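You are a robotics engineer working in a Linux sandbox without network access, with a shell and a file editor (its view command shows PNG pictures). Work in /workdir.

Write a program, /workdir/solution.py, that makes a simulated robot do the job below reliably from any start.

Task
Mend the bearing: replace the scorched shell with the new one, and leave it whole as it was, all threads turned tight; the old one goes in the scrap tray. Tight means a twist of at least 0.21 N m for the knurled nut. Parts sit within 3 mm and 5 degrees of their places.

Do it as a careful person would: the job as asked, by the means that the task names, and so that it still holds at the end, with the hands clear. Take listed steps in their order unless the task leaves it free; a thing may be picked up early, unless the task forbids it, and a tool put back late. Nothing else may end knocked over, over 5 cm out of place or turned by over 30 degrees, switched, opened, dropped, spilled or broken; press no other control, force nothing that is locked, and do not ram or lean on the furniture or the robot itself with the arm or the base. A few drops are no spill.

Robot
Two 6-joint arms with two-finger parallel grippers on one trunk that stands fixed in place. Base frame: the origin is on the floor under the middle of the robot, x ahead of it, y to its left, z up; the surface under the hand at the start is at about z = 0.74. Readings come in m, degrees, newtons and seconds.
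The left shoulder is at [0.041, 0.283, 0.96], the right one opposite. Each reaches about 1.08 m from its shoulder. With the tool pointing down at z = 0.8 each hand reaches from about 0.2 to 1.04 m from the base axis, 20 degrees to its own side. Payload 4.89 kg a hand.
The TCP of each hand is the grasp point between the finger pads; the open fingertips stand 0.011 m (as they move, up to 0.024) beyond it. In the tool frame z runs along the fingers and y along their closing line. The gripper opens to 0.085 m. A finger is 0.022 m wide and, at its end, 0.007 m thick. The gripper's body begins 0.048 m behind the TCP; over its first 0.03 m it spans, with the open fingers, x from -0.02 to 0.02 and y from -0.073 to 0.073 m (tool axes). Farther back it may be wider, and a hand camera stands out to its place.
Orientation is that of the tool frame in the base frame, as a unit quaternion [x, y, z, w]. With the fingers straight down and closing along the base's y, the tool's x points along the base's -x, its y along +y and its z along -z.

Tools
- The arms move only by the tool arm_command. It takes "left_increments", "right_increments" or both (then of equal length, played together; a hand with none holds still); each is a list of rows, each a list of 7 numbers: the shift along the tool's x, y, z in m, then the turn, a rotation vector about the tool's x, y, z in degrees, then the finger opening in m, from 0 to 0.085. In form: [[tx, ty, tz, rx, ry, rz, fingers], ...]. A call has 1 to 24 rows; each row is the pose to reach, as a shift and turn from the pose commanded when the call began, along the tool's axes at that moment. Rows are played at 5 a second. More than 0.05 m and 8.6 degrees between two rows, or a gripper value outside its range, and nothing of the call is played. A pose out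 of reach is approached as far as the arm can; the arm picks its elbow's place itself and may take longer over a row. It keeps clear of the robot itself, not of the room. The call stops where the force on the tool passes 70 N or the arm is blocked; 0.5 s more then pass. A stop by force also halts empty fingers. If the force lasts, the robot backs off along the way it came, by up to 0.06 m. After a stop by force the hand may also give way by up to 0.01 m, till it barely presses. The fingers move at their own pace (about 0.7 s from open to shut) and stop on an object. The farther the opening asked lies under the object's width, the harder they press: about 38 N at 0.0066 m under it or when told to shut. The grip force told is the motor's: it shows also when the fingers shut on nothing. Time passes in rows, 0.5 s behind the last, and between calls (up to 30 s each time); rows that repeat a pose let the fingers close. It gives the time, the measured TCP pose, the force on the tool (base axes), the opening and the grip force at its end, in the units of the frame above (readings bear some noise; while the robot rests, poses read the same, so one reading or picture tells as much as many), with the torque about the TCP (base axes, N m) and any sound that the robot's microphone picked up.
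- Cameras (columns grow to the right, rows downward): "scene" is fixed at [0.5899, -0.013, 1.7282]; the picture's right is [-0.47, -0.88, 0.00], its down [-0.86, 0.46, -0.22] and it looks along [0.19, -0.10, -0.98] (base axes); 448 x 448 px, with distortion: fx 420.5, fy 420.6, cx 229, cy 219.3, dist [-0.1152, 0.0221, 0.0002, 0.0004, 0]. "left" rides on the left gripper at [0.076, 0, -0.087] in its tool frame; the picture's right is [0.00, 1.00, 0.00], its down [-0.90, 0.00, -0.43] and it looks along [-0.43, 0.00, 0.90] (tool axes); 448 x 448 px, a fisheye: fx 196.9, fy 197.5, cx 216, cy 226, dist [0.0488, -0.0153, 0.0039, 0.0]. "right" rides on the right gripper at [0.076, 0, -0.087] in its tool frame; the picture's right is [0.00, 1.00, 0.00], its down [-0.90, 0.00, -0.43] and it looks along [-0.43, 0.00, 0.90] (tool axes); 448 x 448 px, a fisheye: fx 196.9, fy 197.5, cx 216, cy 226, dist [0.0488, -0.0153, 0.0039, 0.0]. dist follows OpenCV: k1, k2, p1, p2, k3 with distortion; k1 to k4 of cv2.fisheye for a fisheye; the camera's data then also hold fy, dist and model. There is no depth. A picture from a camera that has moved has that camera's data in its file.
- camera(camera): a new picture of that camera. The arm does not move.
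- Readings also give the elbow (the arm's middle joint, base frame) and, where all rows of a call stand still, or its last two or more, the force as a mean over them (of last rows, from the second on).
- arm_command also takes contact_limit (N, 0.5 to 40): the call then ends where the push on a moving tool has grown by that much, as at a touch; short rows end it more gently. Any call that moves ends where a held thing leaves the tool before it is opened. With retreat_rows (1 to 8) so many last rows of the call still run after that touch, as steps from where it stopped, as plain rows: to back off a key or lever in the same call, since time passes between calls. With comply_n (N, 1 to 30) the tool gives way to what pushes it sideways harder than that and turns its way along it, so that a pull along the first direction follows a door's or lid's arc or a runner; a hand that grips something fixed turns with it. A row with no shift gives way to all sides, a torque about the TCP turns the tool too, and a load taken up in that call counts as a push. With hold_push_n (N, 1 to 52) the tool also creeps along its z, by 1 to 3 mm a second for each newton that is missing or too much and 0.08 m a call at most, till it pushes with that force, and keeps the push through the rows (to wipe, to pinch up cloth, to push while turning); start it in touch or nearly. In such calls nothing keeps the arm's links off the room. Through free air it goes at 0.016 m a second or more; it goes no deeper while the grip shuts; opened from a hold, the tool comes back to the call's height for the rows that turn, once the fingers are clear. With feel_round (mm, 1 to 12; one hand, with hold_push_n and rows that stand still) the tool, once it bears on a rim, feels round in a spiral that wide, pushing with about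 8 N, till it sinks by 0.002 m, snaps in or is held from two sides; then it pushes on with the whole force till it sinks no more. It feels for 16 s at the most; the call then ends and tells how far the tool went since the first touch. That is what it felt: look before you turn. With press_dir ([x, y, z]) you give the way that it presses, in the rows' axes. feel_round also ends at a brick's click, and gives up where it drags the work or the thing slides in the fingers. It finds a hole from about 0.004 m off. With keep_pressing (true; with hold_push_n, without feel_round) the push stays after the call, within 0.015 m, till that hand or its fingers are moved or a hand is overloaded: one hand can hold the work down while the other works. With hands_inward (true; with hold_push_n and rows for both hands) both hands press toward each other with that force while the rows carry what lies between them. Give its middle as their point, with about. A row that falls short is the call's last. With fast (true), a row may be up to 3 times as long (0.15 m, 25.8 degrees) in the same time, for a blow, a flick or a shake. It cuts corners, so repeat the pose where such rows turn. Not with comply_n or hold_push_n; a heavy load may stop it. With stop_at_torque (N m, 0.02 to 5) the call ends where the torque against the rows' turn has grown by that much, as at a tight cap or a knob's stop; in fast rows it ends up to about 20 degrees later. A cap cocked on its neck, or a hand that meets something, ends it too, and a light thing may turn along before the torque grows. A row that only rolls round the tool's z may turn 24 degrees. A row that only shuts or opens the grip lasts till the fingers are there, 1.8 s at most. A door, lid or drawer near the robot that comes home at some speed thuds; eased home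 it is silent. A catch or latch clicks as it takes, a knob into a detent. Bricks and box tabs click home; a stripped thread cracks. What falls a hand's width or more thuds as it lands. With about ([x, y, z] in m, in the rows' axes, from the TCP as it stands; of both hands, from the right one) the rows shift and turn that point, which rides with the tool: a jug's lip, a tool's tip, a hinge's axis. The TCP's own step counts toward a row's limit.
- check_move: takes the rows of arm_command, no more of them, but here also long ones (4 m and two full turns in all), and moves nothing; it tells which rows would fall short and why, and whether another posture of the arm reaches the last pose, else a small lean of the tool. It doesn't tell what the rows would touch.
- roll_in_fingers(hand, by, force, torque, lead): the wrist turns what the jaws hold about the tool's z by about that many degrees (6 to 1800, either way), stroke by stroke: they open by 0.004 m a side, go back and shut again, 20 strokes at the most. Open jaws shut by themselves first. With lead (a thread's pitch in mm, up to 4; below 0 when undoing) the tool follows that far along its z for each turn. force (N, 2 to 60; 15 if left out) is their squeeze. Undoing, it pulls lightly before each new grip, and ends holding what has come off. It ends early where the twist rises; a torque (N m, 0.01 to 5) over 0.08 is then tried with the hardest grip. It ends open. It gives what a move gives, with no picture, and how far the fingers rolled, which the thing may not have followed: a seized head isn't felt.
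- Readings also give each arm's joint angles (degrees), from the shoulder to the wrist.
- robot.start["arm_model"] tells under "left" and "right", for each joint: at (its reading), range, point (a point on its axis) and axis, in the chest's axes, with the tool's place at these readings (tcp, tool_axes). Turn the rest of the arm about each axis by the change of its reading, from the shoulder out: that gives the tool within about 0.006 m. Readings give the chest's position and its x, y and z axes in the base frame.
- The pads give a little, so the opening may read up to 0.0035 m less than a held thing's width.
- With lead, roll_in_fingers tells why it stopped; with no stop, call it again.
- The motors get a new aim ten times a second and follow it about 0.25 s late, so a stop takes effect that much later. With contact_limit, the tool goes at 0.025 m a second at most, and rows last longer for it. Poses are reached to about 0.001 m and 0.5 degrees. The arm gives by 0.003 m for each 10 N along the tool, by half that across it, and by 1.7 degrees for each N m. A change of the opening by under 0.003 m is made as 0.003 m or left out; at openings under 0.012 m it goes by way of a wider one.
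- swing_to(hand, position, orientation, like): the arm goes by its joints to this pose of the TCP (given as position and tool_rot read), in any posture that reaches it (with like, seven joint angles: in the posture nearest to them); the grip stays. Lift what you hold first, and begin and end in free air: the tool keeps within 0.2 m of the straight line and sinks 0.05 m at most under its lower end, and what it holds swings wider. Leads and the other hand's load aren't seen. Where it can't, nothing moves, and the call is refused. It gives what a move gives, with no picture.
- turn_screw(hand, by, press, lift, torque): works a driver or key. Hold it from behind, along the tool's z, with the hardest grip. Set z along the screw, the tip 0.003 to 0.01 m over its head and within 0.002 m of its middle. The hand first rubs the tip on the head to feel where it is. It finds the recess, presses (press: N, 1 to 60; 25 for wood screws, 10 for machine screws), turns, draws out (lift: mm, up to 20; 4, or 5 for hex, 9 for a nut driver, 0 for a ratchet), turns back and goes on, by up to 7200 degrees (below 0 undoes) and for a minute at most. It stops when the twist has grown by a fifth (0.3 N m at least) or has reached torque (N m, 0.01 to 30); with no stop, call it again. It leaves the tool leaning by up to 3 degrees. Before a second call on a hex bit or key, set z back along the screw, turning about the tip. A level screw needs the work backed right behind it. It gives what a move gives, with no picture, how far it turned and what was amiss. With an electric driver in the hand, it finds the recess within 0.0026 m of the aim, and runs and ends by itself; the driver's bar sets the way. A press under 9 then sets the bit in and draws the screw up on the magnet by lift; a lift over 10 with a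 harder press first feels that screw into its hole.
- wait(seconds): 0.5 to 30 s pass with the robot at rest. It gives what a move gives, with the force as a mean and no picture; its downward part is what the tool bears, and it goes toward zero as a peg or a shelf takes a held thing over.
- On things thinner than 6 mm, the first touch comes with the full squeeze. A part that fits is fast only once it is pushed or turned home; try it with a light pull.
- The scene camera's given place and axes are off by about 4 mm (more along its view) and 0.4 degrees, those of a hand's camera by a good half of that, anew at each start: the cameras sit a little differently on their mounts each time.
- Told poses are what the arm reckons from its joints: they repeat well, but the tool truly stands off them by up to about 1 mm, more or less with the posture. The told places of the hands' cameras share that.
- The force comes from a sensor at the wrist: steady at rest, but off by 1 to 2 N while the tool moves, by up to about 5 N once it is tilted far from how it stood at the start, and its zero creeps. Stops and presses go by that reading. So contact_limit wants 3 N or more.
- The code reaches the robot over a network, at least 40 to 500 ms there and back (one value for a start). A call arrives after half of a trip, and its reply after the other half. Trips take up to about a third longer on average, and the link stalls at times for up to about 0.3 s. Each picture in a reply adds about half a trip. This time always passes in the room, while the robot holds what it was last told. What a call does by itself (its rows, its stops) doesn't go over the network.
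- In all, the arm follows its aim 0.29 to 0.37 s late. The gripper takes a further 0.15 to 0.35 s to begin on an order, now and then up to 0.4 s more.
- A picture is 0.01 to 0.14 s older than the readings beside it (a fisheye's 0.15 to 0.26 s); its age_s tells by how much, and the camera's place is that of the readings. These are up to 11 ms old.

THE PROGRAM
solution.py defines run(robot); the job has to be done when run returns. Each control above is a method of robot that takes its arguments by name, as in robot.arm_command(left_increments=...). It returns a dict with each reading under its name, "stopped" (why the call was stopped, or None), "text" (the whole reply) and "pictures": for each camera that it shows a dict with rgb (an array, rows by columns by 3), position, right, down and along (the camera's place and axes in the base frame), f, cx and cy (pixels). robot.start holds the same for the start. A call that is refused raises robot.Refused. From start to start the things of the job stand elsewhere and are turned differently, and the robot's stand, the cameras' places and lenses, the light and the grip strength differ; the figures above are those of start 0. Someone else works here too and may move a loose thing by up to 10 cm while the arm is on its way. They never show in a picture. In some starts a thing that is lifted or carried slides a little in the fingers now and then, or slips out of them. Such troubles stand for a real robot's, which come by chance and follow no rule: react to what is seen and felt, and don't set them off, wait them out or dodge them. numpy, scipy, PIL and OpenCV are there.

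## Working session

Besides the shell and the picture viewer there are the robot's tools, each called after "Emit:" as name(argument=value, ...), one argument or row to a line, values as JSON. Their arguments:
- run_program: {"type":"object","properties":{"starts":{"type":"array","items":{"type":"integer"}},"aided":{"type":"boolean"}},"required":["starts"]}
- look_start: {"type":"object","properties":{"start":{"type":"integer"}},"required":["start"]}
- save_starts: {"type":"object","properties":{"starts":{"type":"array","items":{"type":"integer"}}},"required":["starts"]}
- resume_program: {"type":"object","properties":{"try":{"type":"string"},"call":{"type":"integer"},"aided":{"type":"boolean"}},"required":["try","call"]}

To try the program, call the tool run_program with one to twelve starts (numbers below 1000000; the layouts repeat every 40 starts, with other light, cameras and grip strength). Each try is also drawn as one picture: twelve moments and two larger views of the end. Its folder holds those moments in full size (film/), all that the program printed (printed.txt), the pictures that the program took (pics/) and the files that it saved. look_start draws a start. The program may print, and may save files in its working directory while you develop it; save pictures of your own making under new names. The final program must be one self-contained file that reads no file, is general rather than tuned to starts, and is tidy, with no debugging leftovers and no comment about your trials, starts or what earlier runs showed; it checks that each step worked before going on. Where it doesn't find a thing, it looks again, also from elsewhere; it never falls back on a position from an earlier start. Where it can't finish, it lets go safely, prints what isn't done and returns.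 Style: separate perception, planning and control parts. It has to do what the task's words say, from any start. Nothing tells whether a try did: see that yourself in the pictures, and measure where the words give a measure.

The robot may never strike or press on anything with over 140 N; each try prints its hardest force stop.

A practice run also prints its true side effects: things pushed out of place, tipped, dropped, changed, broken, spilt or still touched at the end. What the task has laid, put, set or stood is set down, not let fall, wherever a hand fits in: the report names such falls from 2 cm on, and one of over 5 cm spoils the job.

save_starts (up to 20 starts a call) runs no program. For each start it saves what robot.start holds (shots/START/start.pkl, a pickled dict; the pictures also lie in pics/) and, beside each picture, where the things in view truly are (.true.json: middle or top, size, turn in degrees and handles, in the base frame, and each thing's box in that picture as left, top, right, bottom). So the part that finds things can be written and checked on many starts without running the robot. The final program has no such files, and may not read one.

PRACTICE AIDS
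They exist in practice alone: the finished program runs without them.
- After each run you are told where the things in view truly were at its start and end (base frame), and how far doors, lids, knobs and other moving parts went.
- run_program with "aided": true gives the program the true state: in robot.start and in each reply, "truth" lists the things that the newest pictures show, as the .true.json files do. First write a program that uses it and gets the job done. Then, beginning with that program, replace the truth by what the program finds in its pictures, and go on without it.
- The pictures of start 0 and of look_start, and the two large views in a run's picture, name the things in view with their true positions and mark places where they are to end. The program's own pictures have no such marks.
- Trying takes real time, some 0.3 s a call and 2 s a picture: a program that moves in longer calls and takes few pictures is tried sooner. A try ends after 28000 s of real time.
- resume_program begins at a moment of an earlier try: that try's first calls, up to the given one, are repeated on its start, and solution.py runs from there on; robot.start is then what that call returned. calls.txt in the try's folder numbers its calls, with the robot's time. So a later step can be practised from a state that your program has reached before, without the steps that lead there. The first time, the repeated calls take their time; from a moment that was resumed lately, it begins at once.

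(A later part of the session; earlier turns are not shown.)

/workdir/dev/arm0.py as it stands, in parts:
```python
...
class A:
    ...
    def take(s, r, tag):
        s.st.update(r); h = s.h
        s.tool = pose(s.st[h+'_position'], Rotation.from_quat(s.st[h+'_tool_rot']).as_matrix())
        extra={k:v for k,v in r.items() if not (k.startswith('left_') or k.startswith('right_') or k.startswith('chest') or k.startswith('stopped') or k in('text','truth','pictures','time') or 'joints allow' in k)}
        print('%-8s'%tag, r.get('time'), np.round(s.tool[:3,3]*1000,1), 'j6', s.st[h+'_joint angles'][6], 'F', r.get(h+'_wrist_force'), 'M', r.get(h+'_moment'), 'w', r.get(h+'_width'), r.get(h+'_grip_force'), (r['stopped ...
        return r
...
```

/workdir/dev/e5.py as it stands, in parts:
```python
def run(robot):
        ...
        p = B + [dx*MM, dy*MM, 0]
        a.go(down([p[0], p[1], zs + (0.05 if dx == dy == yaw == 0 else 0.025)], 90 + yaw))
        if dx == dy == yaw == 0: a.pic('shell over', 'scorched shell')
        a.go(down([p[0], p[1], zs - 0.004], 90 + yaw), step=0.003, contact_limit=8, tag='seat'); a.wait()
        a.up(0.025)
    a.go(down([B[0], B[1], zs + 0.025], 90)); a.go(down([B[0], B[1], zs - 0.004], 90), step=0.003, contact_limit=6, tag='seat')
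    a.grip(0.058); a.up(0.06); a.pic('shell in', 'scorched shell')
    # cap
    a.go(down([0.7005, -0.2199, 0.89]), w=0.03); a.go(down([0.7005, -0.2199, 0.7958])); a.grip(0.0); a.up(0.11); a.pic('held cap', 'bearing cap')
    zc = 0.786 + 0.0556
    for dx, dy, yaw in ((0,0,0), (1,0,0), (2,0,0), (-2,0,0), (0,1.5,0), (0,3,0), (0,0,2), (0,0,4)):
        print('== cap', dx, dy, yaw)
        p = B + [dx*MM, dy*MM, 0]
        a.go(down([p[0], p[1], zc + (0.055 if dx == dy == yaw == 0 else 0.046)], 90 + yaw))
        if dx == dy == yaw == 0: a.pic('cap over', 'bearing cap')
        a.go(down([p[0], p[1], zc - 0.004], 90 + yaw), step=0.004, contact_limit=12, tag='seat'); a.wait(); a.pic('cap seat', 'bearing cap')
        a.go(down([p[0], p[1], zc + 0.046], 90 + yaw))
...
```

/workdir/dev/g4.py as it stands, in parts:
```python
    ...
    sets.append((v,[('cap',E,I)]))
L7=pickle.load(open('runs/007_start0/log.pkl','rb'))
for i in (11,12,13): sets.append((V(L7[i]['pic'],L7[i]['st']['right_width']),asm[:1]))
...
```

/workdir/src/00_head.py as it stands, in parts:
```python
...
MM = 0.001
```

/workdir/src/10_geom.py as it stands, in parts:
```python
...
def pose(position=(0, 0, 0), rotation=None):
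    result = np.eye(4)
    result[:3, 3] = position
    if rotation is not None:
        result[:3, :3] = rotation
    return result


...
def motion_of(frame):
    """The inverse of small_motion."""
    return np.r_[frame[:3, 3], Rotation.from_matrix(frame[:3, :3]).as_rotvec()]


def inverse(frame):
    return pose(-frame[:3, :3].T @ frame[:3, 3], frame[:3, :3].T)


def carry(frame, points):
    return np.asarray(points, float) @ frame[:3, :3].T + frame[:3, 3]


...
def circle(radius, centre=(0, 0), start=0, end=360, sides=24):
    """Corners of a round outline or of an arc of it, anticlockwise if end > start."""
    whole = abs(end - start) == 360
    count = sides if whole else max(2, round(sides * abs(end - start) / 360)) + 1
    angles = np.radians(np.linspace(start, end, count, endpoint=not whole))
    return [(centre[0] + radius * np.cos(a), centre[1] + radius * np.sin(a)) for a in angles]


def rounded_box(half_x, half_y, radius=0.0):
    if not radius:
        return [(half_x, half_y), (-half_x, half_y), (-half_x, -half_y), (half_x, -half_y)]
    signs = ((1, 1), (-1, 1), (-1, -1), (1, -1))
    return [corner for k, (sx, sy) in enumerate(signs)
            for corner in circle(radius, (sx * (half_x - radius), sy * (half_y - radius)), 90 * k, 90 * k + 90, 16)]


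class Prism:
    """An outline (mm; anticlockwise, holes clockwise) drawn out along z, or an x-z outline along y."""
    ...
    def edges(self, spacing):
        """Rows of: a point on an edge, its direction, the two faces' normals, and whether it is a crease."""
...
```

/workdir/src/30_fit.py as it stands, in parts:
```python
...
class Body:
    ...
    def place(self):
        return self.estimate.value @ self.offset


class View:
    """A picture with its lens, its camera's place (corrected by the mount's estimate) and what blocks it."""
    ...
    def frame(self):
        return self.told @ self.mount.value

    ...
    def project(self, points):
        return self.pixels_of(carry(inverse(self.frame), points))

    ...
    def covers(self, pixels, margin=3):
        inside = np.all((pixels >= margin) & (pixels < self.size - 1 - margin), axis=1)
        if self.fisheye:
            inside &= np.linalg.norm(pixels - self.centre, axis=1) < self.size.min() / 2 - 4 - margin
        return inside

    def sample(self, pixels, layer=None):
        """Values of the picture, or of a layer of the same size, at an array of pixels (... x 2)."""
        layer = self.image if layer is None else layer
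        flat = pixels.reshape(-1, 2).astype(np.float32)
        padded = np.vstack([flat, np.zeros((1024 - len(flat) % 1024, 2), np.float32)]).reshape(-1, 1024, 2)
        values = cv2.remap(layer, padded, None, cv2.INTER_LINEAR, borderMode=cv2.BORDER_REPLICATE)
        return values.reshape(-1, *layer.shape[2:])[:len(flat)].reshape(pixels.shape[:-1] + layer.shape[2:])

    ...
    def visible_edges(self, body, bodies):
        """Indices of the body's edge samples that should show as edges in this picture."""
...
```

View /workdir/view/a.png

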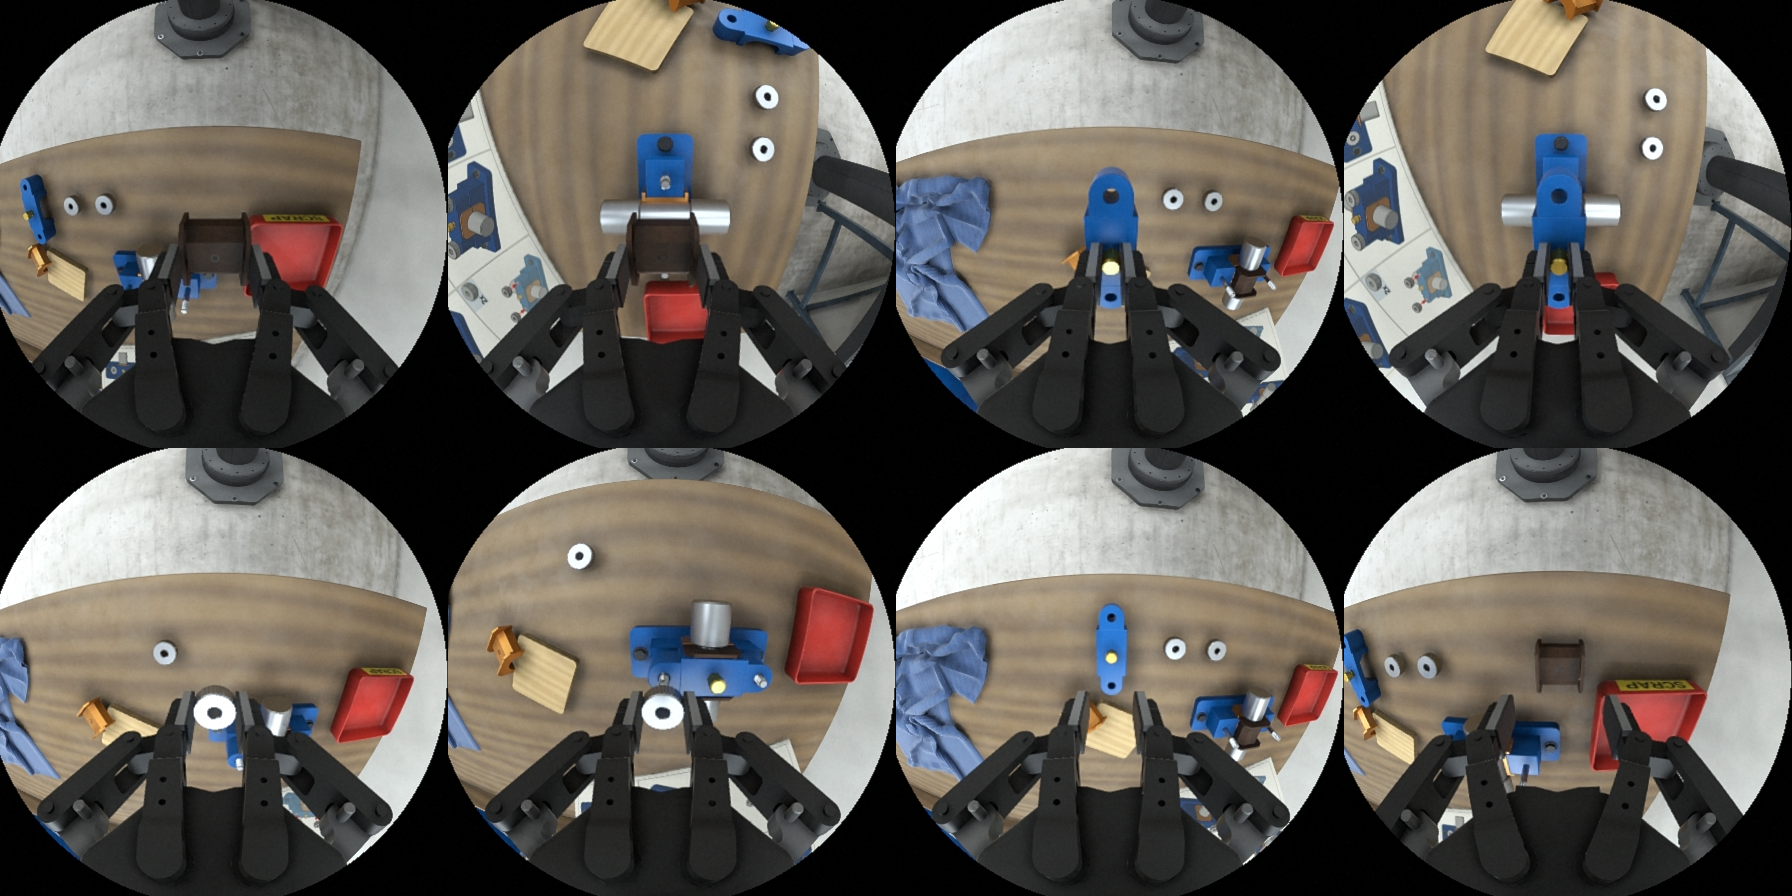

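View /workdir/view/b.png

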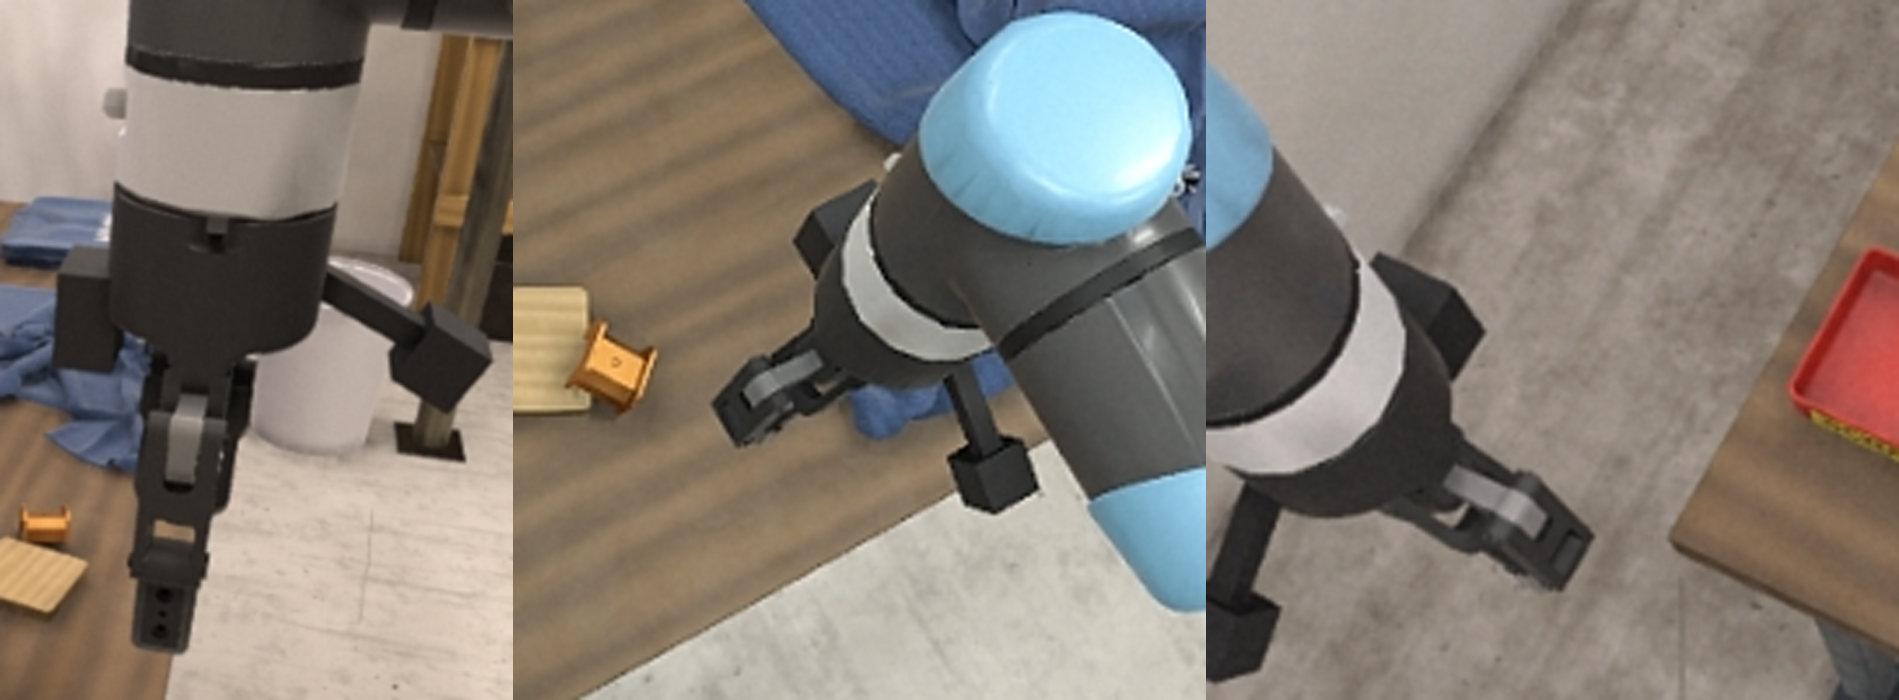

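```bash
cd /workdir; cat > src/20_models.py <<'E'


# ======================================================================================================
# Models of the gripper and the parts (mm; the bearing's frame lies in the middle of the shaft, with
# x along the cap, y along the shaft and z up; every loose part has its origin in the middle of its foot)
# ======================================================================================================

NOMINAL_TABLE = 0.74
SHAFT_HEIGHT = 46 * MM
STUD_OFFSET = 42 * MM
STUD_TOP = 40.3 * MM
CAP_TOP = 30 * MM
THREAD_START = 37.5 * MM
THREAD_PITCH = 1.25 * MM
NUT_HEIGHT = 17 * MM
TRAY_FLOOR = 4 * MM
FULL_OPENING = 0.085
DOWN = pose(rotation=np.diag([-1.0, 1.0, -1.0]))


def tip_reach(opening):
    """How far the fingertips stand beyond the TCP at this opening."""
    return float(np.interp(opening, [0.0, 0.028, 0.035, 0.045, 0.060, 0.085],
                           [0.0238, 0.0234, 0.0230, 0.0217, 0.0189, 0.0107]))


class Gripper:
    """The room that the gripper takes between two openings, as boxes in the tool frame."""

    def __init__(self, narrowest, widest=None):
        widest = narrowest if widest is None else widest
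        inner, outer = narrowest / 2 / MM, widest / 2 / MM
        tip, base = tip_reach(narrowest) / MM, tip_reach(widest) / MM
        finger = [(-11, 11, inner, outer + 7.5, base - 8, tip), (-11.5, 11.5, inner, outer + 15, base - 34, tip - 7),
                  (-19, 19, inner, outer + 29, base - 58, tip - 34)]
        body = [(-20, 20, -min(73, outer + 52), min(73, outer + 52), -95, -48), (-45, 45, -45, 45, -240, -82),
                (-68, -40, -22, 22, -145, -82), (40, 106, -22, 22, -130, -76)]
        mirrored = [(x0, x1, -y1, -y0, z0, z1) for x0, x1, y0, y1, z0, z1 in finger]
        self.boxes = np.array(finger + mirrored + body).reshape(-1, 3, 2) * MM

    def first_hit(self, place, eye, directions):
        """As for a shape, for rays from the hand's own camera, whose box is the last one."""
        eye, directions = carry(inverse(place), eye), directions @ place[:3, :3]
        spans = (self.boxes[:-1] - eye[:, None]) / np.where(directions == 0, 1e-12, directions)[:, None, :, None]
        enter, leave = spans.min(3).max(2), spans.max(3).min(2)
        return np.where((enter < leave) & (enter > 0), enter, np.inf).min(1)


def arch(half, top, chamfer):
    return [(half, 0), (half, top - chamfer), (half - chamfer, top), (chamfer - half, top),
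            (-half, top - chamfer), (-half, 0)]


def hole(radius, centre=(0, 0)):
    return circle(radius, centre, 360, 0, 12)


def shell_prisms(colour, way_up=1):
    def section(outline):
        return [[(way_up * x, way_up * z) for x, z in outline + circle(15.2, start=180, end=0)]]

    flange = section(arch(24.8, 28.5, 6.8))
    return [Prism(flange, 18.9, 22.3, colour, 'y'), Prism(flange, -22.3, -18.9, colour, 'y'),
            Prism(section(arch(20, 20.8, 7.9)), -18.9, 18.9, colour, 'y')]


def housing_prisms():
    prisms = [Prism([rounded_box(80, 30, 8.5)], -46, -34, 'blue'), Prism([rounded_box(55.7, 17.9)], -34, 0, 'blue'),
              Prism([circle(15.2, sides=32)], -24.5, 24.5, 'steel', 'y'), *shell_prisms('bronze', -1)[:2]]
    for side in (-1, 1):
        prisms += [Prism([circle(18, sides=32)], *sorted((side * 24.5, side * 60.6)), 'steel', 'y'),
                   Prism([circle(8.4, (side * 68.7, 0), sides=12)], -34, -30, 'dark'),
                   Prism([circle(3.65, (side * 42, 0), sides=12)], 0, 38.1, 'steel'),
                   Prism([circle(2.9, (side * 42, 0), sides=12)], 38.1, 40.3, 'steel')]
    return prisms


def cap_prisms():
    bridge = [(28.8, 0), (28.8, 30), (-28.8, 30), (-28.8, 0)] + arch(20.6, 21.6, 8.5)[::-1]
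    wing = [(28.8, 13.8), (28.8, -13.8)] + circle(13.8, (42, 0), -90, 90), hole(4.8, (42, 0))
    return [Prism([bridge], -17.4, 17.4, 'blue', 'y'), Prism([circle(5.8, sides=12)], 30, 45, 'brass'),
            *(Prism([[(side * x, side * y) for x, y in loop] for loop in wing], 0, 30, 'blue') for side in (-1, 1))]


def nut_prisms():
    return [Prism([circle(8.7), hole(4.7)], 0, 5, 'steel'), Prism([circle(13.75, sides=32), hole(4.7)], 5, 17, 'steel')]


def tray_prisms():
    outline = rounded_box(65, 60, 10)
    return [Prism([outline], 0, 4, 'red'), Prism([outline, rounded_box(62, 57, 7)[::-1]], 4, 32, 'red')]


def board_prisms():
    return [Prism([rounded_box(45, 45, 5)], 0, 14, 'wood')]
E
cat > dev/base.py <<'E'
import pickle, sys, json, os, glob, time
for f in sorted(glob.glob('/workdir/src/*.py')): exec(compile(open(f).read(),f,'exec'))
def toolpose(st,h): return pose(st[h+'_position'],Rotation.from_quat(st[h+'_tool_rot']).as_matrix())
def overlay(v,bodies,sc=4,box=(100,100,340,340),text=''):
    x0,y0,x1,y1=box
    im=cv2.resize(v.rgb[y0:y1,x0:x1,::-1].copy(),None,fx=sc,fy=sc,interpolation=cv2.INTER_CUBIC)
    for b in bodies:
        i=v.visible_edges(b,bodies); q=v.project(carry(b.place,b.shape.edges[i,:3]))
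        for u,w in q: cv2.circle(im,(int((u-x0+.5)*sc*8-4),int((w-y0+.5)*sc*8-4)),int(2+1.5*sc),(0,255,0),-1,cv2.LINE_AA,3)
    cv2.putText(im,text,(4,14),0,0.45,(0,255,255),1)
    return im
def grid(ims,cols,name='view/a.png'):
    ims=list(ims)
    while len(ims)%cols: ims.append(np.zeros_like(ims[0]))
    cv2.imwrite(name,np.vstack([np.hstack(ims[i:i+cols]) for i in range(0,len(ims),cols)]))
def fmt(T): m=motion_of(T); return 'p[%.2f %.2f %.2f] r[%.2f %.2f %.2f]'%(*(m[:3]*1000),*np.degrees(m[3:]))
def start(s): return pickle.load(open(f'/workdir/shots/{s}/start.pkl','rb'))
def truth(s):
    out={}
    for c in ('scene','left','right'):
        for t in json.load(open(f'/workdir/shots/{s}/pics/000_{c}.true.json'))['things']:
            if 'centre' in t: out.setdefault(t['name'],t)
    return out
E
cat > dev/c1.py <<'E'
exec(open('dev/base.py').read())
def feats(img):
    l=np.log(img+8.0); return np.dstack([l[...,0]-l[...,1],l[...,1]-l[...,2],l[...,1]])
def table(f):
    x=f[::3,::3].reshape(-1,3); m=np.array([0.2,0.22,4.8])
    for w in ([0.15,0.15,0.6],[0.09,0.09,0.4],[0.06,0.07,0.3],[0.06,0.07,0.3]):
        m=np.median(x[(np.abs(x-m)<w).all(1)],0)
    return m
ims=[]
import itertools
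S=[np.zeros((400,400),np.float32) for _ in range(4)]
pics=[p for s in range(40) for p in start(s)['pictures'].values()]
logs=[l['pic'] for r in ('008_start0','007_start0','005_start1') for l in pickle.load(open(f'runs/{r}/log.pkl','rb'))]
def scatter(pics,box):
    A=np.zeros((700,700,3),np.uint8); B=A.copy()
    for p in pics:
        v=View(p); f=feats(v.image); f=f-table(f)
        g=np.abs(cv2.Laplacian(v.image.sum(2),cv2.CV_32F))<25
        x=f[box][g[box]][::3]; c=v.rgb[box][g[box]][::3,::-1]
        q=np.clip((x[:,:2]*[1,-1]*250+350).astype(int),0,699); A[q[:,1],q[:,0]]=c
        q=np.clip((x[:,[0,2]]*[1,-0.7]*250+350).astype(int),0,699); B[q[:,1],q[:,0]]=c
    for im in (A,B):
        for k in range(-5,6):
            cv2.line(im,(350+k*50,0),(350+k*50,699),(70,70,70),1); cv2.line(im,(0,350+k*50),(699,350+k*50),(70,70,70),1)
    return [A,B]
grid(scatter(pics[0::3],np.s_[100:330,60:380])+scatter(logs,np.s_[60:290,60:390]),2)
E
python dev/c1.py
```

```text
(no output)
```

View /workdir/view/a.png

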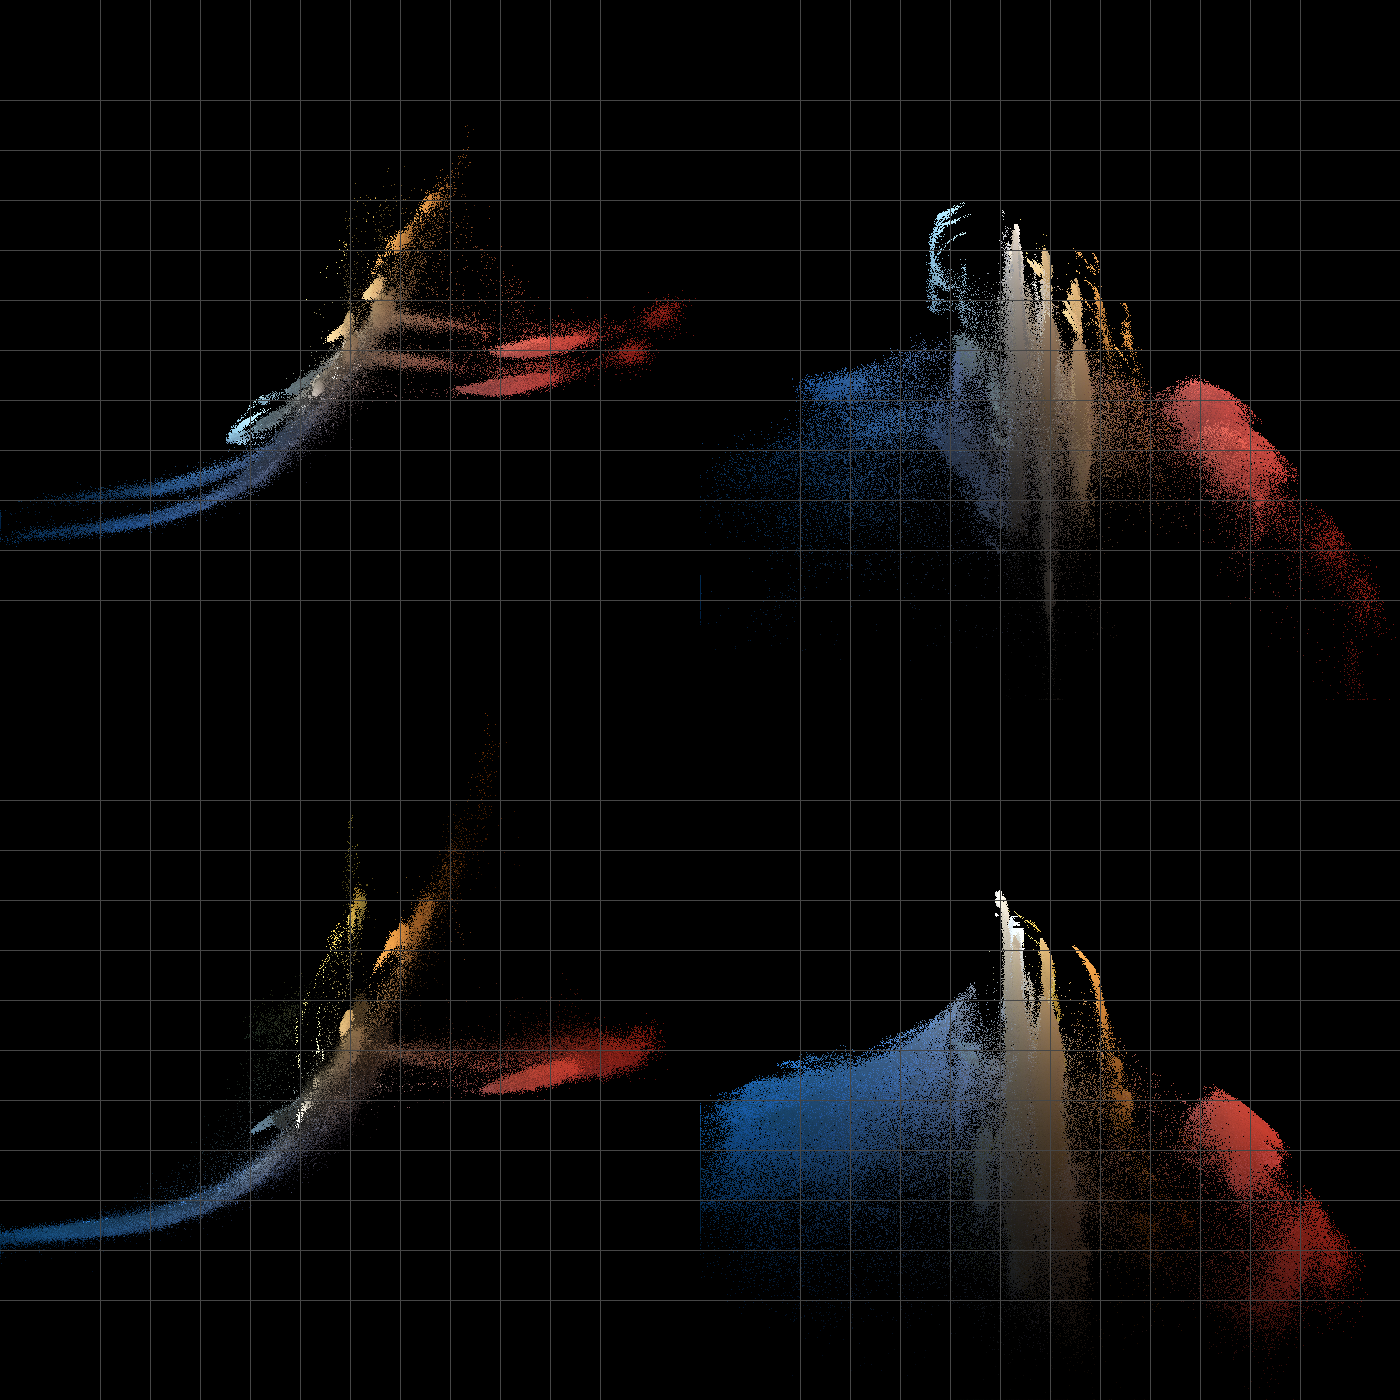

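```bash
cd /workdir; cat > dev/c2.py <<'E'
exec(open('dev/base.py').read())
def feats(img):
    l=np.log(img+8.0); return np.dstack([l[...,0]-l[...,1],l[...,1]-l[...,2],l[...,1]])
def table(f):
    x=f[::2,::2].reshape(-1,3)
    x=x[(np.abs(x[:,0]-x[:,1])<0.22)&(x[:,2]>4.0)&(x[:,2]<5.4)]
    w=x[:,0]+x[:,1]
    bins=np.arange(0.1,0.9,0.02)
    h=ndimage.gaussian_filter1d(np.histogram(w,bins)[0].astype(float),1.2)
    pk=[k for k in range(1,len(h)-1) if h[k]>=h[k-1] and h[k]>h[k+1] and h[k]>0.12*h.max()]
    m=np.median(x[np.abs(w-bins[pk[-1]]-0.01)<0.04],0)
    return m,[(round(bins[k],2),int(h[k])) for k in pk]
def geo(v,f,c):
    g=np.array([(c[0]+a,c[1]+b,0.74) for a in np.arange(-.14,.141,.01) for b in np.arange(-.2,.2,.01)])
    q=v.project(g); q=q[v.covers(q)]
    return np.median(v.sample(q,f),0) if len(q)>200 else np.full(3,np.nan)
for s in range(40):
    c=truth(s)['bearing cap']['centre']; o=[]
    for n,p in start(s)['pictures'].items():
        v=View(p); f=feats(v.image); m,pk=table(f); o.append('%s %s d%s %s'%(n[0],np.round(m,2),np.round(m-geo(v,f,c),2),pk))
    print(s,' | '.join(o).replace('np.float64','').replace('  ',' '))
for l in pickle.load(open('runs/007_start0/log.pkl','rb')):
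    f=feats(View(l['pic']).image); m,pk=table(f); print(l['tag'],np.round(m,2),pk)
E
python dev/c2.py
```

```text
0 s [0.15 0.22 4.75] d[0.01 0.02 0.06] [((0.36), 2676)] | r [0.11 0.18 4.84] d[-0.  0.01 0.17] [((0.28), 2051)] | l [0.15 0.2 4.73] d[0.  0.02 0.11] [((0.34), 1195)]
1 s [0.12 0.25 4.85] d[0.01 0.01 0.05] [((0.36), 3014)] | r [0.22 0.31 4.74] d[0.  0.01 0.12] [((0.22), 4184), ((0.52), 1422)] | l [0.25 0.32 4.71] d[0.01 0.02 0.11] [((0.26), 4810), ((0.56), 914)]
2 s [0.17 0.17 4.81] d[0.01 0.02 0.05] [((0.34), 2919)] | r [0.16 0.16 4.84] d[0.01 0.02 0.03] [((0.3), 1193)] | l [0.11 0.11 4.98] d[ 0.02 0.03 -0.03] [((0.22), 1584)]
3 s [0.2 0.26 4.73] d[0.  0.02 0.05] [((0.18), 6416), ((0.46), 3433)] | r [0.17 0.27 4.98] d[-0.01 0.  0.14] [((0.16), 2896), ((0.44), 1817)] | l [0.19 0.28 4.98] d[0.  0.02 0.1 ] [((0.18), 4394), ((0.46), 934)]Traceback (most recent call last):
  File "/workdir/dev/c2.py", line 20, in <module>
    v=View(p); f=feats(v.image); m,pk=table(f); o.append('%s %s d%s %s'%(n[0],np.round(m,2),np.round(m-geo(v,f,c),2),pk))
                                      ~~~~~^^^
  File "/workdir/dev/c2.py", line 11, in table
    m=np.median(x[np.abs(w-bins[pk[-1]]-0.01)<0.04],0)
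                                ~~^^^^
IndexError: list index out of range
```

```bash
cd /workdir; sed -i 's/np.arange(0.1,0.9,0.02)/np.arange(-0.3,1.0,0.02)/' dev/c2.py; python dev/c2.py | sed 's/((/(/g; s/),/,/g'
```

```text
0 s [0.15 0.22 4.75] d[0.01 0.02 0.06] [(0.08, 5269, (0.36, 2676)] | r [0.11 0.18 4.84] d[-0.  0.01 0.17] [(0.0, 3119, (0.28, 2051)] | l [0.15 0.2 4.73] d[0.  0.02 0.11] [(0.06, 5068, (0.34, 1195)]
1 s [0.12 0.25 4.85] d[0.01 0.01 0.05] [(0.1, 5780, (0.36, 3014)] | r [0.22 0.31 4.74] d[0.  0.01 0.12] [(0.22, 4184, (0.52, 1422)] | l [0.25 0.32 4.71] d[0.01 0.02 0.11] [(0.26, 4810, (0.56, 914)]
2 s [0.17 0.17 4.81] d[0.01 0.02 0.05] [(-0.04, 1225, (0.06, 4111, (0.34, 2919)] | r [0.16 0.16 4.84] d[0.01 0.02 0.03] [(0.04, 4123, (0.3, 1193)] | l [0.11 0.11 4.98] d[ 0.02 0.03 -0.03] [(-0.04, 2192, (0.22, 1584)]
3 s [0.2 0.26 4.73] d[0.  0.02 0.05] [(0.18, 6416, (0.46, 3433)] | r [0.17 0.27 4.98] d[-0.01 0.  0.14] [(0.16, 2894, (0.44, 1817)] | l [0.19 0.28 4.98] d[0.  0.02 0.1 ] [(0.18, 4394, (0.46, 934)]
4 s [0.18 0.21 4.75] d[0.01 0.02 0.05] [(0.12, 6944, (0.38, 2078)] | r [0.19 0.22 4.86] d[0.01 0.02 0.09] [(0.12, 3844, (0.4, 1301)] | l [0.2 0.23 4.76] d[0.01 0.05 0.1 ] [(0.12, 5313, (0.42, 799)]
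5 s [0.19 0.21 4.8 ] d[0.  0.02 0.03] [(0.12, 7201, (0.38, 1929)] | r [0.19 0.22 4.95] d[0.  0.02 0.09] [(0.1, 2792, (0.4, 1539)] | l [0.17 0.22 4.66] d[0.  0.03 0.1 ] [(0.08, 5199, (0.38, 838)]
6 s [0.21 0.23 4.7 ] d[0.01 0.02 0.04] [(0.16, 5859, (0.44, 2386)] | r [0.2 0.25 4.85] d[0.01 0.02 0.09] [(0.14, 3329, (0.44, 1629)] | l [0.2 0.25 4.74] d[0.01 0.02 0.07] [(0.16, 4955, (0.44, 771)]
7 s [0.16 0.21 4.8 ] d[0.  0.01 0.05] [(0.1, 6008, (0.36, 3321)] | r [0.16 0.2 4.83] d[-0.  0.01 0.18] [(0.06, 3992, (0.36, 1494)] | l [0.17 0.24 4.77] d[0.01 0.02 0.09] [(0.1, 5216, (0.4, 989)]
8 s [0.27 0.3 4.72] d[0.01 0.03 0.05] [(0.26, 5782, (0.56, 2432)] | r [0.18 0.23 4.81] d[-0.  0.01 0.19] [(0.1, 3914, (0.4, 1686)] | l [0.24 0.29 4.75] d[0.  0.02 0.13] [(0.22, 4654, (0.52, 1046)]
9 s [0.15 0.23 4.91] d[0.  0.01 0.03] [(0.1, 5937, (0.36, 3727)] | r [0.14 0.17 4.99] d[0.01 0.02 0.08] [(0.04, 3482, (0.3, 1082)] | l [0.14 0.21 4.98] d[0.01 0.02 0.11] [(0.08, 5214, (0.34, 814)]
10 s [0.17 0.22 4.95] d[0.  0.02 0.02] [(0.12, 5567, (0.38, 2194)] | r [0.24 0.25 4.93] d[0.01 0.01 0.11] [(0.18, 3623, (0.48, 1119)] | l [0.16 0.21 4.99] d[0.  0.02 0.12] [(0.08, 5064, (0.36, 955)]
11 s [0.16 0.19 4.87] d[0.01 0.01 0.05] [(0.08, 5440, (0.34, 3491)] | r [0.16 0.22 4.85] d[-0.  0.01 0.13] [(0.08, 4674, (0.38, 1252)] | l [0.16 0.21 4.71] d[0.01 0.03 0.2 ] [(0.08, 5387, (0.36, 797)]
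12 s [0.2 0.22 4.8 ] d[0.  0.02 0.05] [(0.14, 5909, (0.42, 2621)] | r [0.18 0.23 4.69] d[0.01 0.02 0.16] [(0.1, 4915, (0.4, 1271)] | l [0.17 0.2 4.73] d[0.  0.02 0.11] [(0.08, 4961, (0.36, 1111)]
13 s [0.24 0.29 4.75] d[0.  0.02 0.06] [(0.24, 5833, (0.52, 2836)] | r [0.22 0.28 4.89] d[0.  0.01 0.15] [(0.2, 3587, (0.48, 1254)] | l [0.23 0.27 4.86] d[0.  0.02 0.12] [(0.2, 4744, (0.5, 979)]
14 s [0.18 0.24 4.74] d[0.  0.01 0.03] [(0.14, 5399, (0.4, 3311)] | r [0.18 0.22 4.76] d[0.01 0.01 0.07] [(0.08, 4444, (0.4, 1398)] | l [0.21 0.26 4.67] d[0.  0.02 0.07] [(0.16, 4542, (0.46, 1186)]
15 s [0.22 0.25 4.67] d[0.  0.01 0.11] [(0.18, 5843, (0.46, 2862)] | r [0.29 0.28 4.78] d[-0.  0.  0.21] [(0.26, 2759, (0.56, 1952)] | l [0.21 0.24 4.79] d[0.01 0.02 0.2 ] [(0.16, 4376, (0.44, 987)]
16 s [0.17 0.21 4.72] d[0.01 0.02 0.04] [(0.1, 5226, (0.38, 2705)] | r [0.18 0.21 4.79] d[0.  0.01 0.08] [(0.1, 3900, (0.38, 1408)] | l [0.2 0.31 4.83] d[0.01 0.03 0.11] [(0.2, 4871, (0.5, 894)]
17 s [0.19 0.24 4.95] d[0.  0.02 0.02] [(0.14, 3836, (0.42, 3411)] | r [0.22 0.25 4.89] d[0.  0.01 0.05] [(0.16, 3072, (0.46, 1123)] | l [0.21 0.26 5.11] d[0.01 0.03 0.13] [(0.18, 3566, (0.46, 935)]
18 s [0.16 0.15 4.63] d[0.  0.01 0.06] [(0.04, 5963, (0.3, 3565)] | r [0.13 0.14 4.78] d[0.  0.01 0.15] [(-0.02, 4372, (0.26, 1193)] | l [0.14 0.13 4.59] d[0.  0.01 0.07] [(-0.02, 5262, (0.26, 1230)]
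19 s [0.18 0.24 4.81] d[0.  0.02 0.04] [(0.14, 5294, (0.42, 2806)] | r [0.15 0.2 4.79] d[0.01 0.03 0.17] [(0.04, 4920, (0.34, 1303)] | l [0.19 0.21 4.82] d[0.  0.02 0.09] [(0.08, 5322, (0.38, 998)]
20 s [0.18 0.27 4.76] d[0.01 0.02 0.03] [(0.14, 5062, (0.44, 2958)] | r [0.18 0.27 4.81] d[0.  0.01 0.08] [(0.12, 3905, (0.44, 1561)] | l [0.17 0.26 4.79] d[0.01 0.04 0.09] [(0.12, 4540, (0.42, 931)]
21 s [0.16 0.21 4.71] d[0.  0.01 0.02] [(0.1, 6683, (0.36, 2288)] | r [0.17 0.24 4.72] d[0.  0.01 0.14] [(0.1, 3418, (0.4, 2059)] | l [0.16 0.22 4.76] d[0.01 0.02 0.09] [(0.08, 5237, (0.38, 1138)]
22 s [0.19 0.24 4.74] d[0.01 0.02 0.06] [(0.16, 6229, (0.42, 3128)] | r [0.17 0.22 4.84] d[0.01 0.02 0.2 ] [(0.08, 4500, (0.38, 1219)] | l [0.18 0.21 4.71] d[0.  0.02 0.11] [(0.1, 5222, (0.38, 963)]
23 s [0.2 0.21 4.81] d[0.  0.01 0.05] [(0.14, 6779, (0.4, 1852)] | r [0.21 0.22 4.85] d[0.01 0.02 0.1 ] [(0.14, 4466, (0.42, 1136)] | l [0.24 0.25 4.82] d[0.  0.01 0.09] [(0.2, 5160, (0.48, 875)]
24 s [0.18 0.21 4.77] d[0.  0.01 0.03] [(0.12, 7075, (0.38, 2808)] | r [0.17 0.2 4.8 ] d[-0.  0.  0.11] [(0.06, 4026, (0.36, 1679)] | l [0.17 0.2 4.82] d[0.  0.02 0.08] [(0.06, 5289, (0.36, 902)]
25 s [0.21 0.22 4.66] d[0.01 0.02 0.03] [(0.12, 6946, (0.42, 2501)] | r [0.16 0.19 4.87] d[0.  0.01 0.11] [(0.04, 2811, (0.34, 1502)] | l [0.18 0.22 4.65] d[0.01 0.02 0.08] [(0.1, 5819, (0.38, 919)]
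26 s [0.22 0.25 4.7 ] d[0.  0.01 0.07] [(0.16, 5485, (0.46, 1900)] | r [0.2 0.23 4.79] d[-0.01 -0.  0.13] [(0.12, 3706, (0.42, 1934)] | l [0.16 0.21 4.84] d[0.  0.02 0.12] [(0.06, 5161, (0.36, 971)]
27 s [0.21 0.26 4.72] d[0.  0.01 0.03] [(0.18, 5398, (0.46, 3026)] | r [0.24 0.31 4.74] d[0.  0.01 0.1 ] [(0.22, 3979, (0.54, 1296)] | l [0.23 0.28 4.67] d[0.  0.02 0.08] [(0.2, 4493, (0.5, 1131)]
28 s [0.21 0.21 4.64] d[0.  0.01 0.02] [(0.14, 4391, (0.4, 3002)] | r [0.21 0.23 4.8 ] d[0.  0.01 0.04] [(0.14, 3942, (0.44, 1856)] | l [0.17 0.18 4.87] d[ 0.01 0.01 -0.01] [(0.08, 3259, (0.34, 1935)]
29 s [0.16 0.21 4.86] d[0.  0.01 0.04] [(0.1, 5053, (0.36, 2455)] | r [0.13 0.18 4.81] d[0.01 0.01 0.09] [(0.04, 4629, (0.3, 1231)] | l [0.13 0.18 5.1 ] d[0.  0.02 0.07] [(0.04, 4023, (0.3, 886)]
30 s [0.23 0.24 4.78] d[0.01 0.02 0.02] [(0.18, 6260, (0.46, 2626)] | r [0.19 0.2 4.86] d[0.  0.01 0.13] [(0.08, 3026, (0.38, 1996)] | l [0.19 0.2 4.92] d[0.01 0.02 0.13] [(0.1, 4980, (0.38, 1118)]
31 s [0.16 0.23 4.68] d[0.  0.02 0.05] [(0.1, 4450, (0.38, 3350)] | r [0.2 0.19 4.74] d[0.  0.01 0.15] [(0.1, 4419, (0.38, 1195)] | l [0.17 0.24 4.69] d[0.  0.02 0.12] [(0.1, 4999, (0.4, 767)]
32 s [0.19 0.24 4.86] d[0.01 0.02 0.02] [(0.14, 6555, (0.42, 2816)] | r [0.13 0.21 4.65] d[0.  0.01 0.07] [(0.04, 4203, (0.32, 1645)] | l [0.2 0.25 5.04] d[0.  0.02 0.09] [(0.14, 4771, (0.44, 823)]
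33 s [0.17 0.22 4.8 ] d[0.  0.01 0.03] [(0.12, 5122, (0.38, 2403)] | r [0.2 0.24 4.81] d[0.  0.01 0.1 ] [(0.14, 3731, (0.44, 1550)] | l [0.19 0.27 4.84] d[0.  0.02 0.1 ] [(0.16, 4709, (0.44, 889)]
34 s [0.19 0.22 4.74] d[0.01 0.02 0.02] [(0.1, 5084, (0.4, 2739)] | r [0.15 0.22 4.64] d[0.  0.01 0.07] [(0.04, 4648, (0.36, 1371)] | l [0.16 0.2 4.78] d[0.  0.02 0.06] [(0.06, 4923, (0.34, 1157)]
35 s [0.18 0.21 4.77] d[0.  0.01 0.08] [(0.12, 5872, (0.38, 3102)] | r [0.28 0.27 4.78] d[-0.  0.01 0.19] [(0.24, 3826, (0.54, 1740)] | l [0.18 0.19 4.8 ] d[0.  0.02 0.14] [(0.08, 4965, (0.36, 1130)]
36 s [0.14 0.16 4.63] d[0.01 0.02 0.05] [(0.04, 6093, (0.3, 2972)] | r [0.14 0.19 4.74] d[-0.  0.  0.11] [(0.04, 4626, (0.32, 1371)] | l [0.18 0.21 4.79] d[0.01 0.02 0.09] [(0.1, 4690, (0.38, 1275)]
37 s [0.17 0.28 4.92] d[0.01 0.02 0.03] [(0.16, 5823, (0.44, 3020)] | r [0.18 0.29 4.98] d[0.01 0.02 0.08] [(0.16, 3085, (0.46, 1769)] | l [0.18 0.28 4.89] d[0.01 0.03 0.12] [(0.16, 5053, (0.44, 784)]
38 s [0.22 0.27 4.79] d[0.  0.01 0.04] [(0.2, 4479, (0.48, 3517)] | r [0.26 0.31 4.93] d[-0.  0.01 0.14] [(0.26, 3130, (0.56, 1285)] | l [0.19 0.26 4.91] d[0.  0.02 0.09] [(0.14, 3751, (0.44, 1324)]
39 s [0.19 0.22 4.73] d[0.  0.01 0.03] [(0.12, 6449, (0.4, 2801)] | r [0.21 0.25 4.81] d[0.  0.01 0.16] [(0.14, 3875, (0.44, 1156)] | l [0.17 0.2 4.86] d[0.  0.02 0.12] [(0.08, 4592, (0.36, 976)]
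at cap [0.11 0.17 4.91] [(np.float64(0.02, 955, (np.float64(0.26, 3053)]
cap gripped [0.11 0.17 4.77] [(np.float64(0.02, 1495, (np.float64(0.26, 3007)]
cap up [0.11 0.17 4.89] [(np.float64(0.0, 1412, (np.float64(0.26, 2571)]
cap over [0.11 0.18 4.95] [(np.float64(0.0, 1745, (np.float64(0.28, 2050)]
cap table [0.11 0.17 4.97] [(np.float64(0.0, 1728, (np.float64(0.26, 2128)]
old [0.11 0.16 4.89] [(np.float64(0.02, 1120, (np.float64(0.26, 2704)]
at old [0.11 0.16 4.9 ] [(np.float64(0.02, 843, (np.float64(0.26, 3294)]
old gripped [0.11 0.17 4.87] [(np.float64(0.02, 1093, (np.float64(0.26, 3205)]
old up [0.11 0.17 4.88] [(np.float64(0.0, 1328, (np.float64(0.26, 2483)]
old over [0.11 0.17 4.79] [(np.float64(0.0, 3710, (np.float64(0.26, 1954)]
old table [0.11 0.17 4.87] [(np.float64(0.0, 2900, (np.float64(0.26, 2068)]
bare [0.11 0.17 4.88] [(np.float64(-0.02, 1410, (np.float64(0.26, 2874)]
bare [0.11 0.17 4.9 ] [(np.float64(0.02, 1026, (np.float64(0.26, 2773)]
bare side [0.11 0.16 4.79] [(np.float64(-0.02, 750, (np.float64(0.26, 2789)]
```

```bash
cd /workdir; cat > dev/c3.py <<'E'
exec(open('dev/base.py').read())
exec(open('dev/c2.py').read().split('def geo')[0].split('\n',1)[1])
def labels(v):
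    f=feats(v.image); f=f-table(f)[0]; r,y,b=f[...,0],f[...,1],f[...,2]; w=r+y; d=r-y
    L={}
    L['table']=(np.abs(w+0.01)<0.14)&(np.abs(d)<0.11)&(b>-0.6)&(b<0.27)
    L['wood']=(w>-0.12)&(w<0.25)&(d<0.03)&(b>=0.27)
    L['bronze']=(y>0.2)&(r>0.06)&(y>r)
    L['red']=(r>0.3)&(y<0.5*r)
    L['blue']=(r<-0.3)&(y<-0.33)
    L['steel']=(w<=-0.15)&~L['blue']&(b>-0.6)
    L['scorched']=(b<=-0.6)&(w>-0.22)&~L['red']&~L['bronze']
    C=dict(table=(0,90,0),wood=(200,255,255),bronze=(0,140,255),red=(0,0,255),blue=(255,0,0),steel=(200,200,200),scorched=(160,0,160))
    o=np.zeros((448,448,3),np.uint8)
    for k in L: o[L[k]]=C[k]
    return o
L7=pickle.load(open('runs/007_start0/log.pkl','rb')); L8=pickle.load(open('runs/008_start0/log.pkl','rb')); L1=pickle.load(open('runs/005_start1/log.pkl','rb'))
pics=[L7[10]['pic'],L8[15]['pic'],L1[0]['pic'],L1[-1]['pic'],start(2)['pictures']['scene'],start(26)['pictures']['scene'],start(8)['pictures']['scene'],start(18)['pictures']['right']]
vs=[View(p) for p in pics]
grid([v.rgb[:,:,::-1] for v in vs[:4]]+[labels(v) for v in vs[:4]]+[v.rgb[:,:,::-1] for v in vs[4:]]+[labels(v) for v in vs[4:]],4)
E
python dev/c3.py
```

```text
(no output)
```

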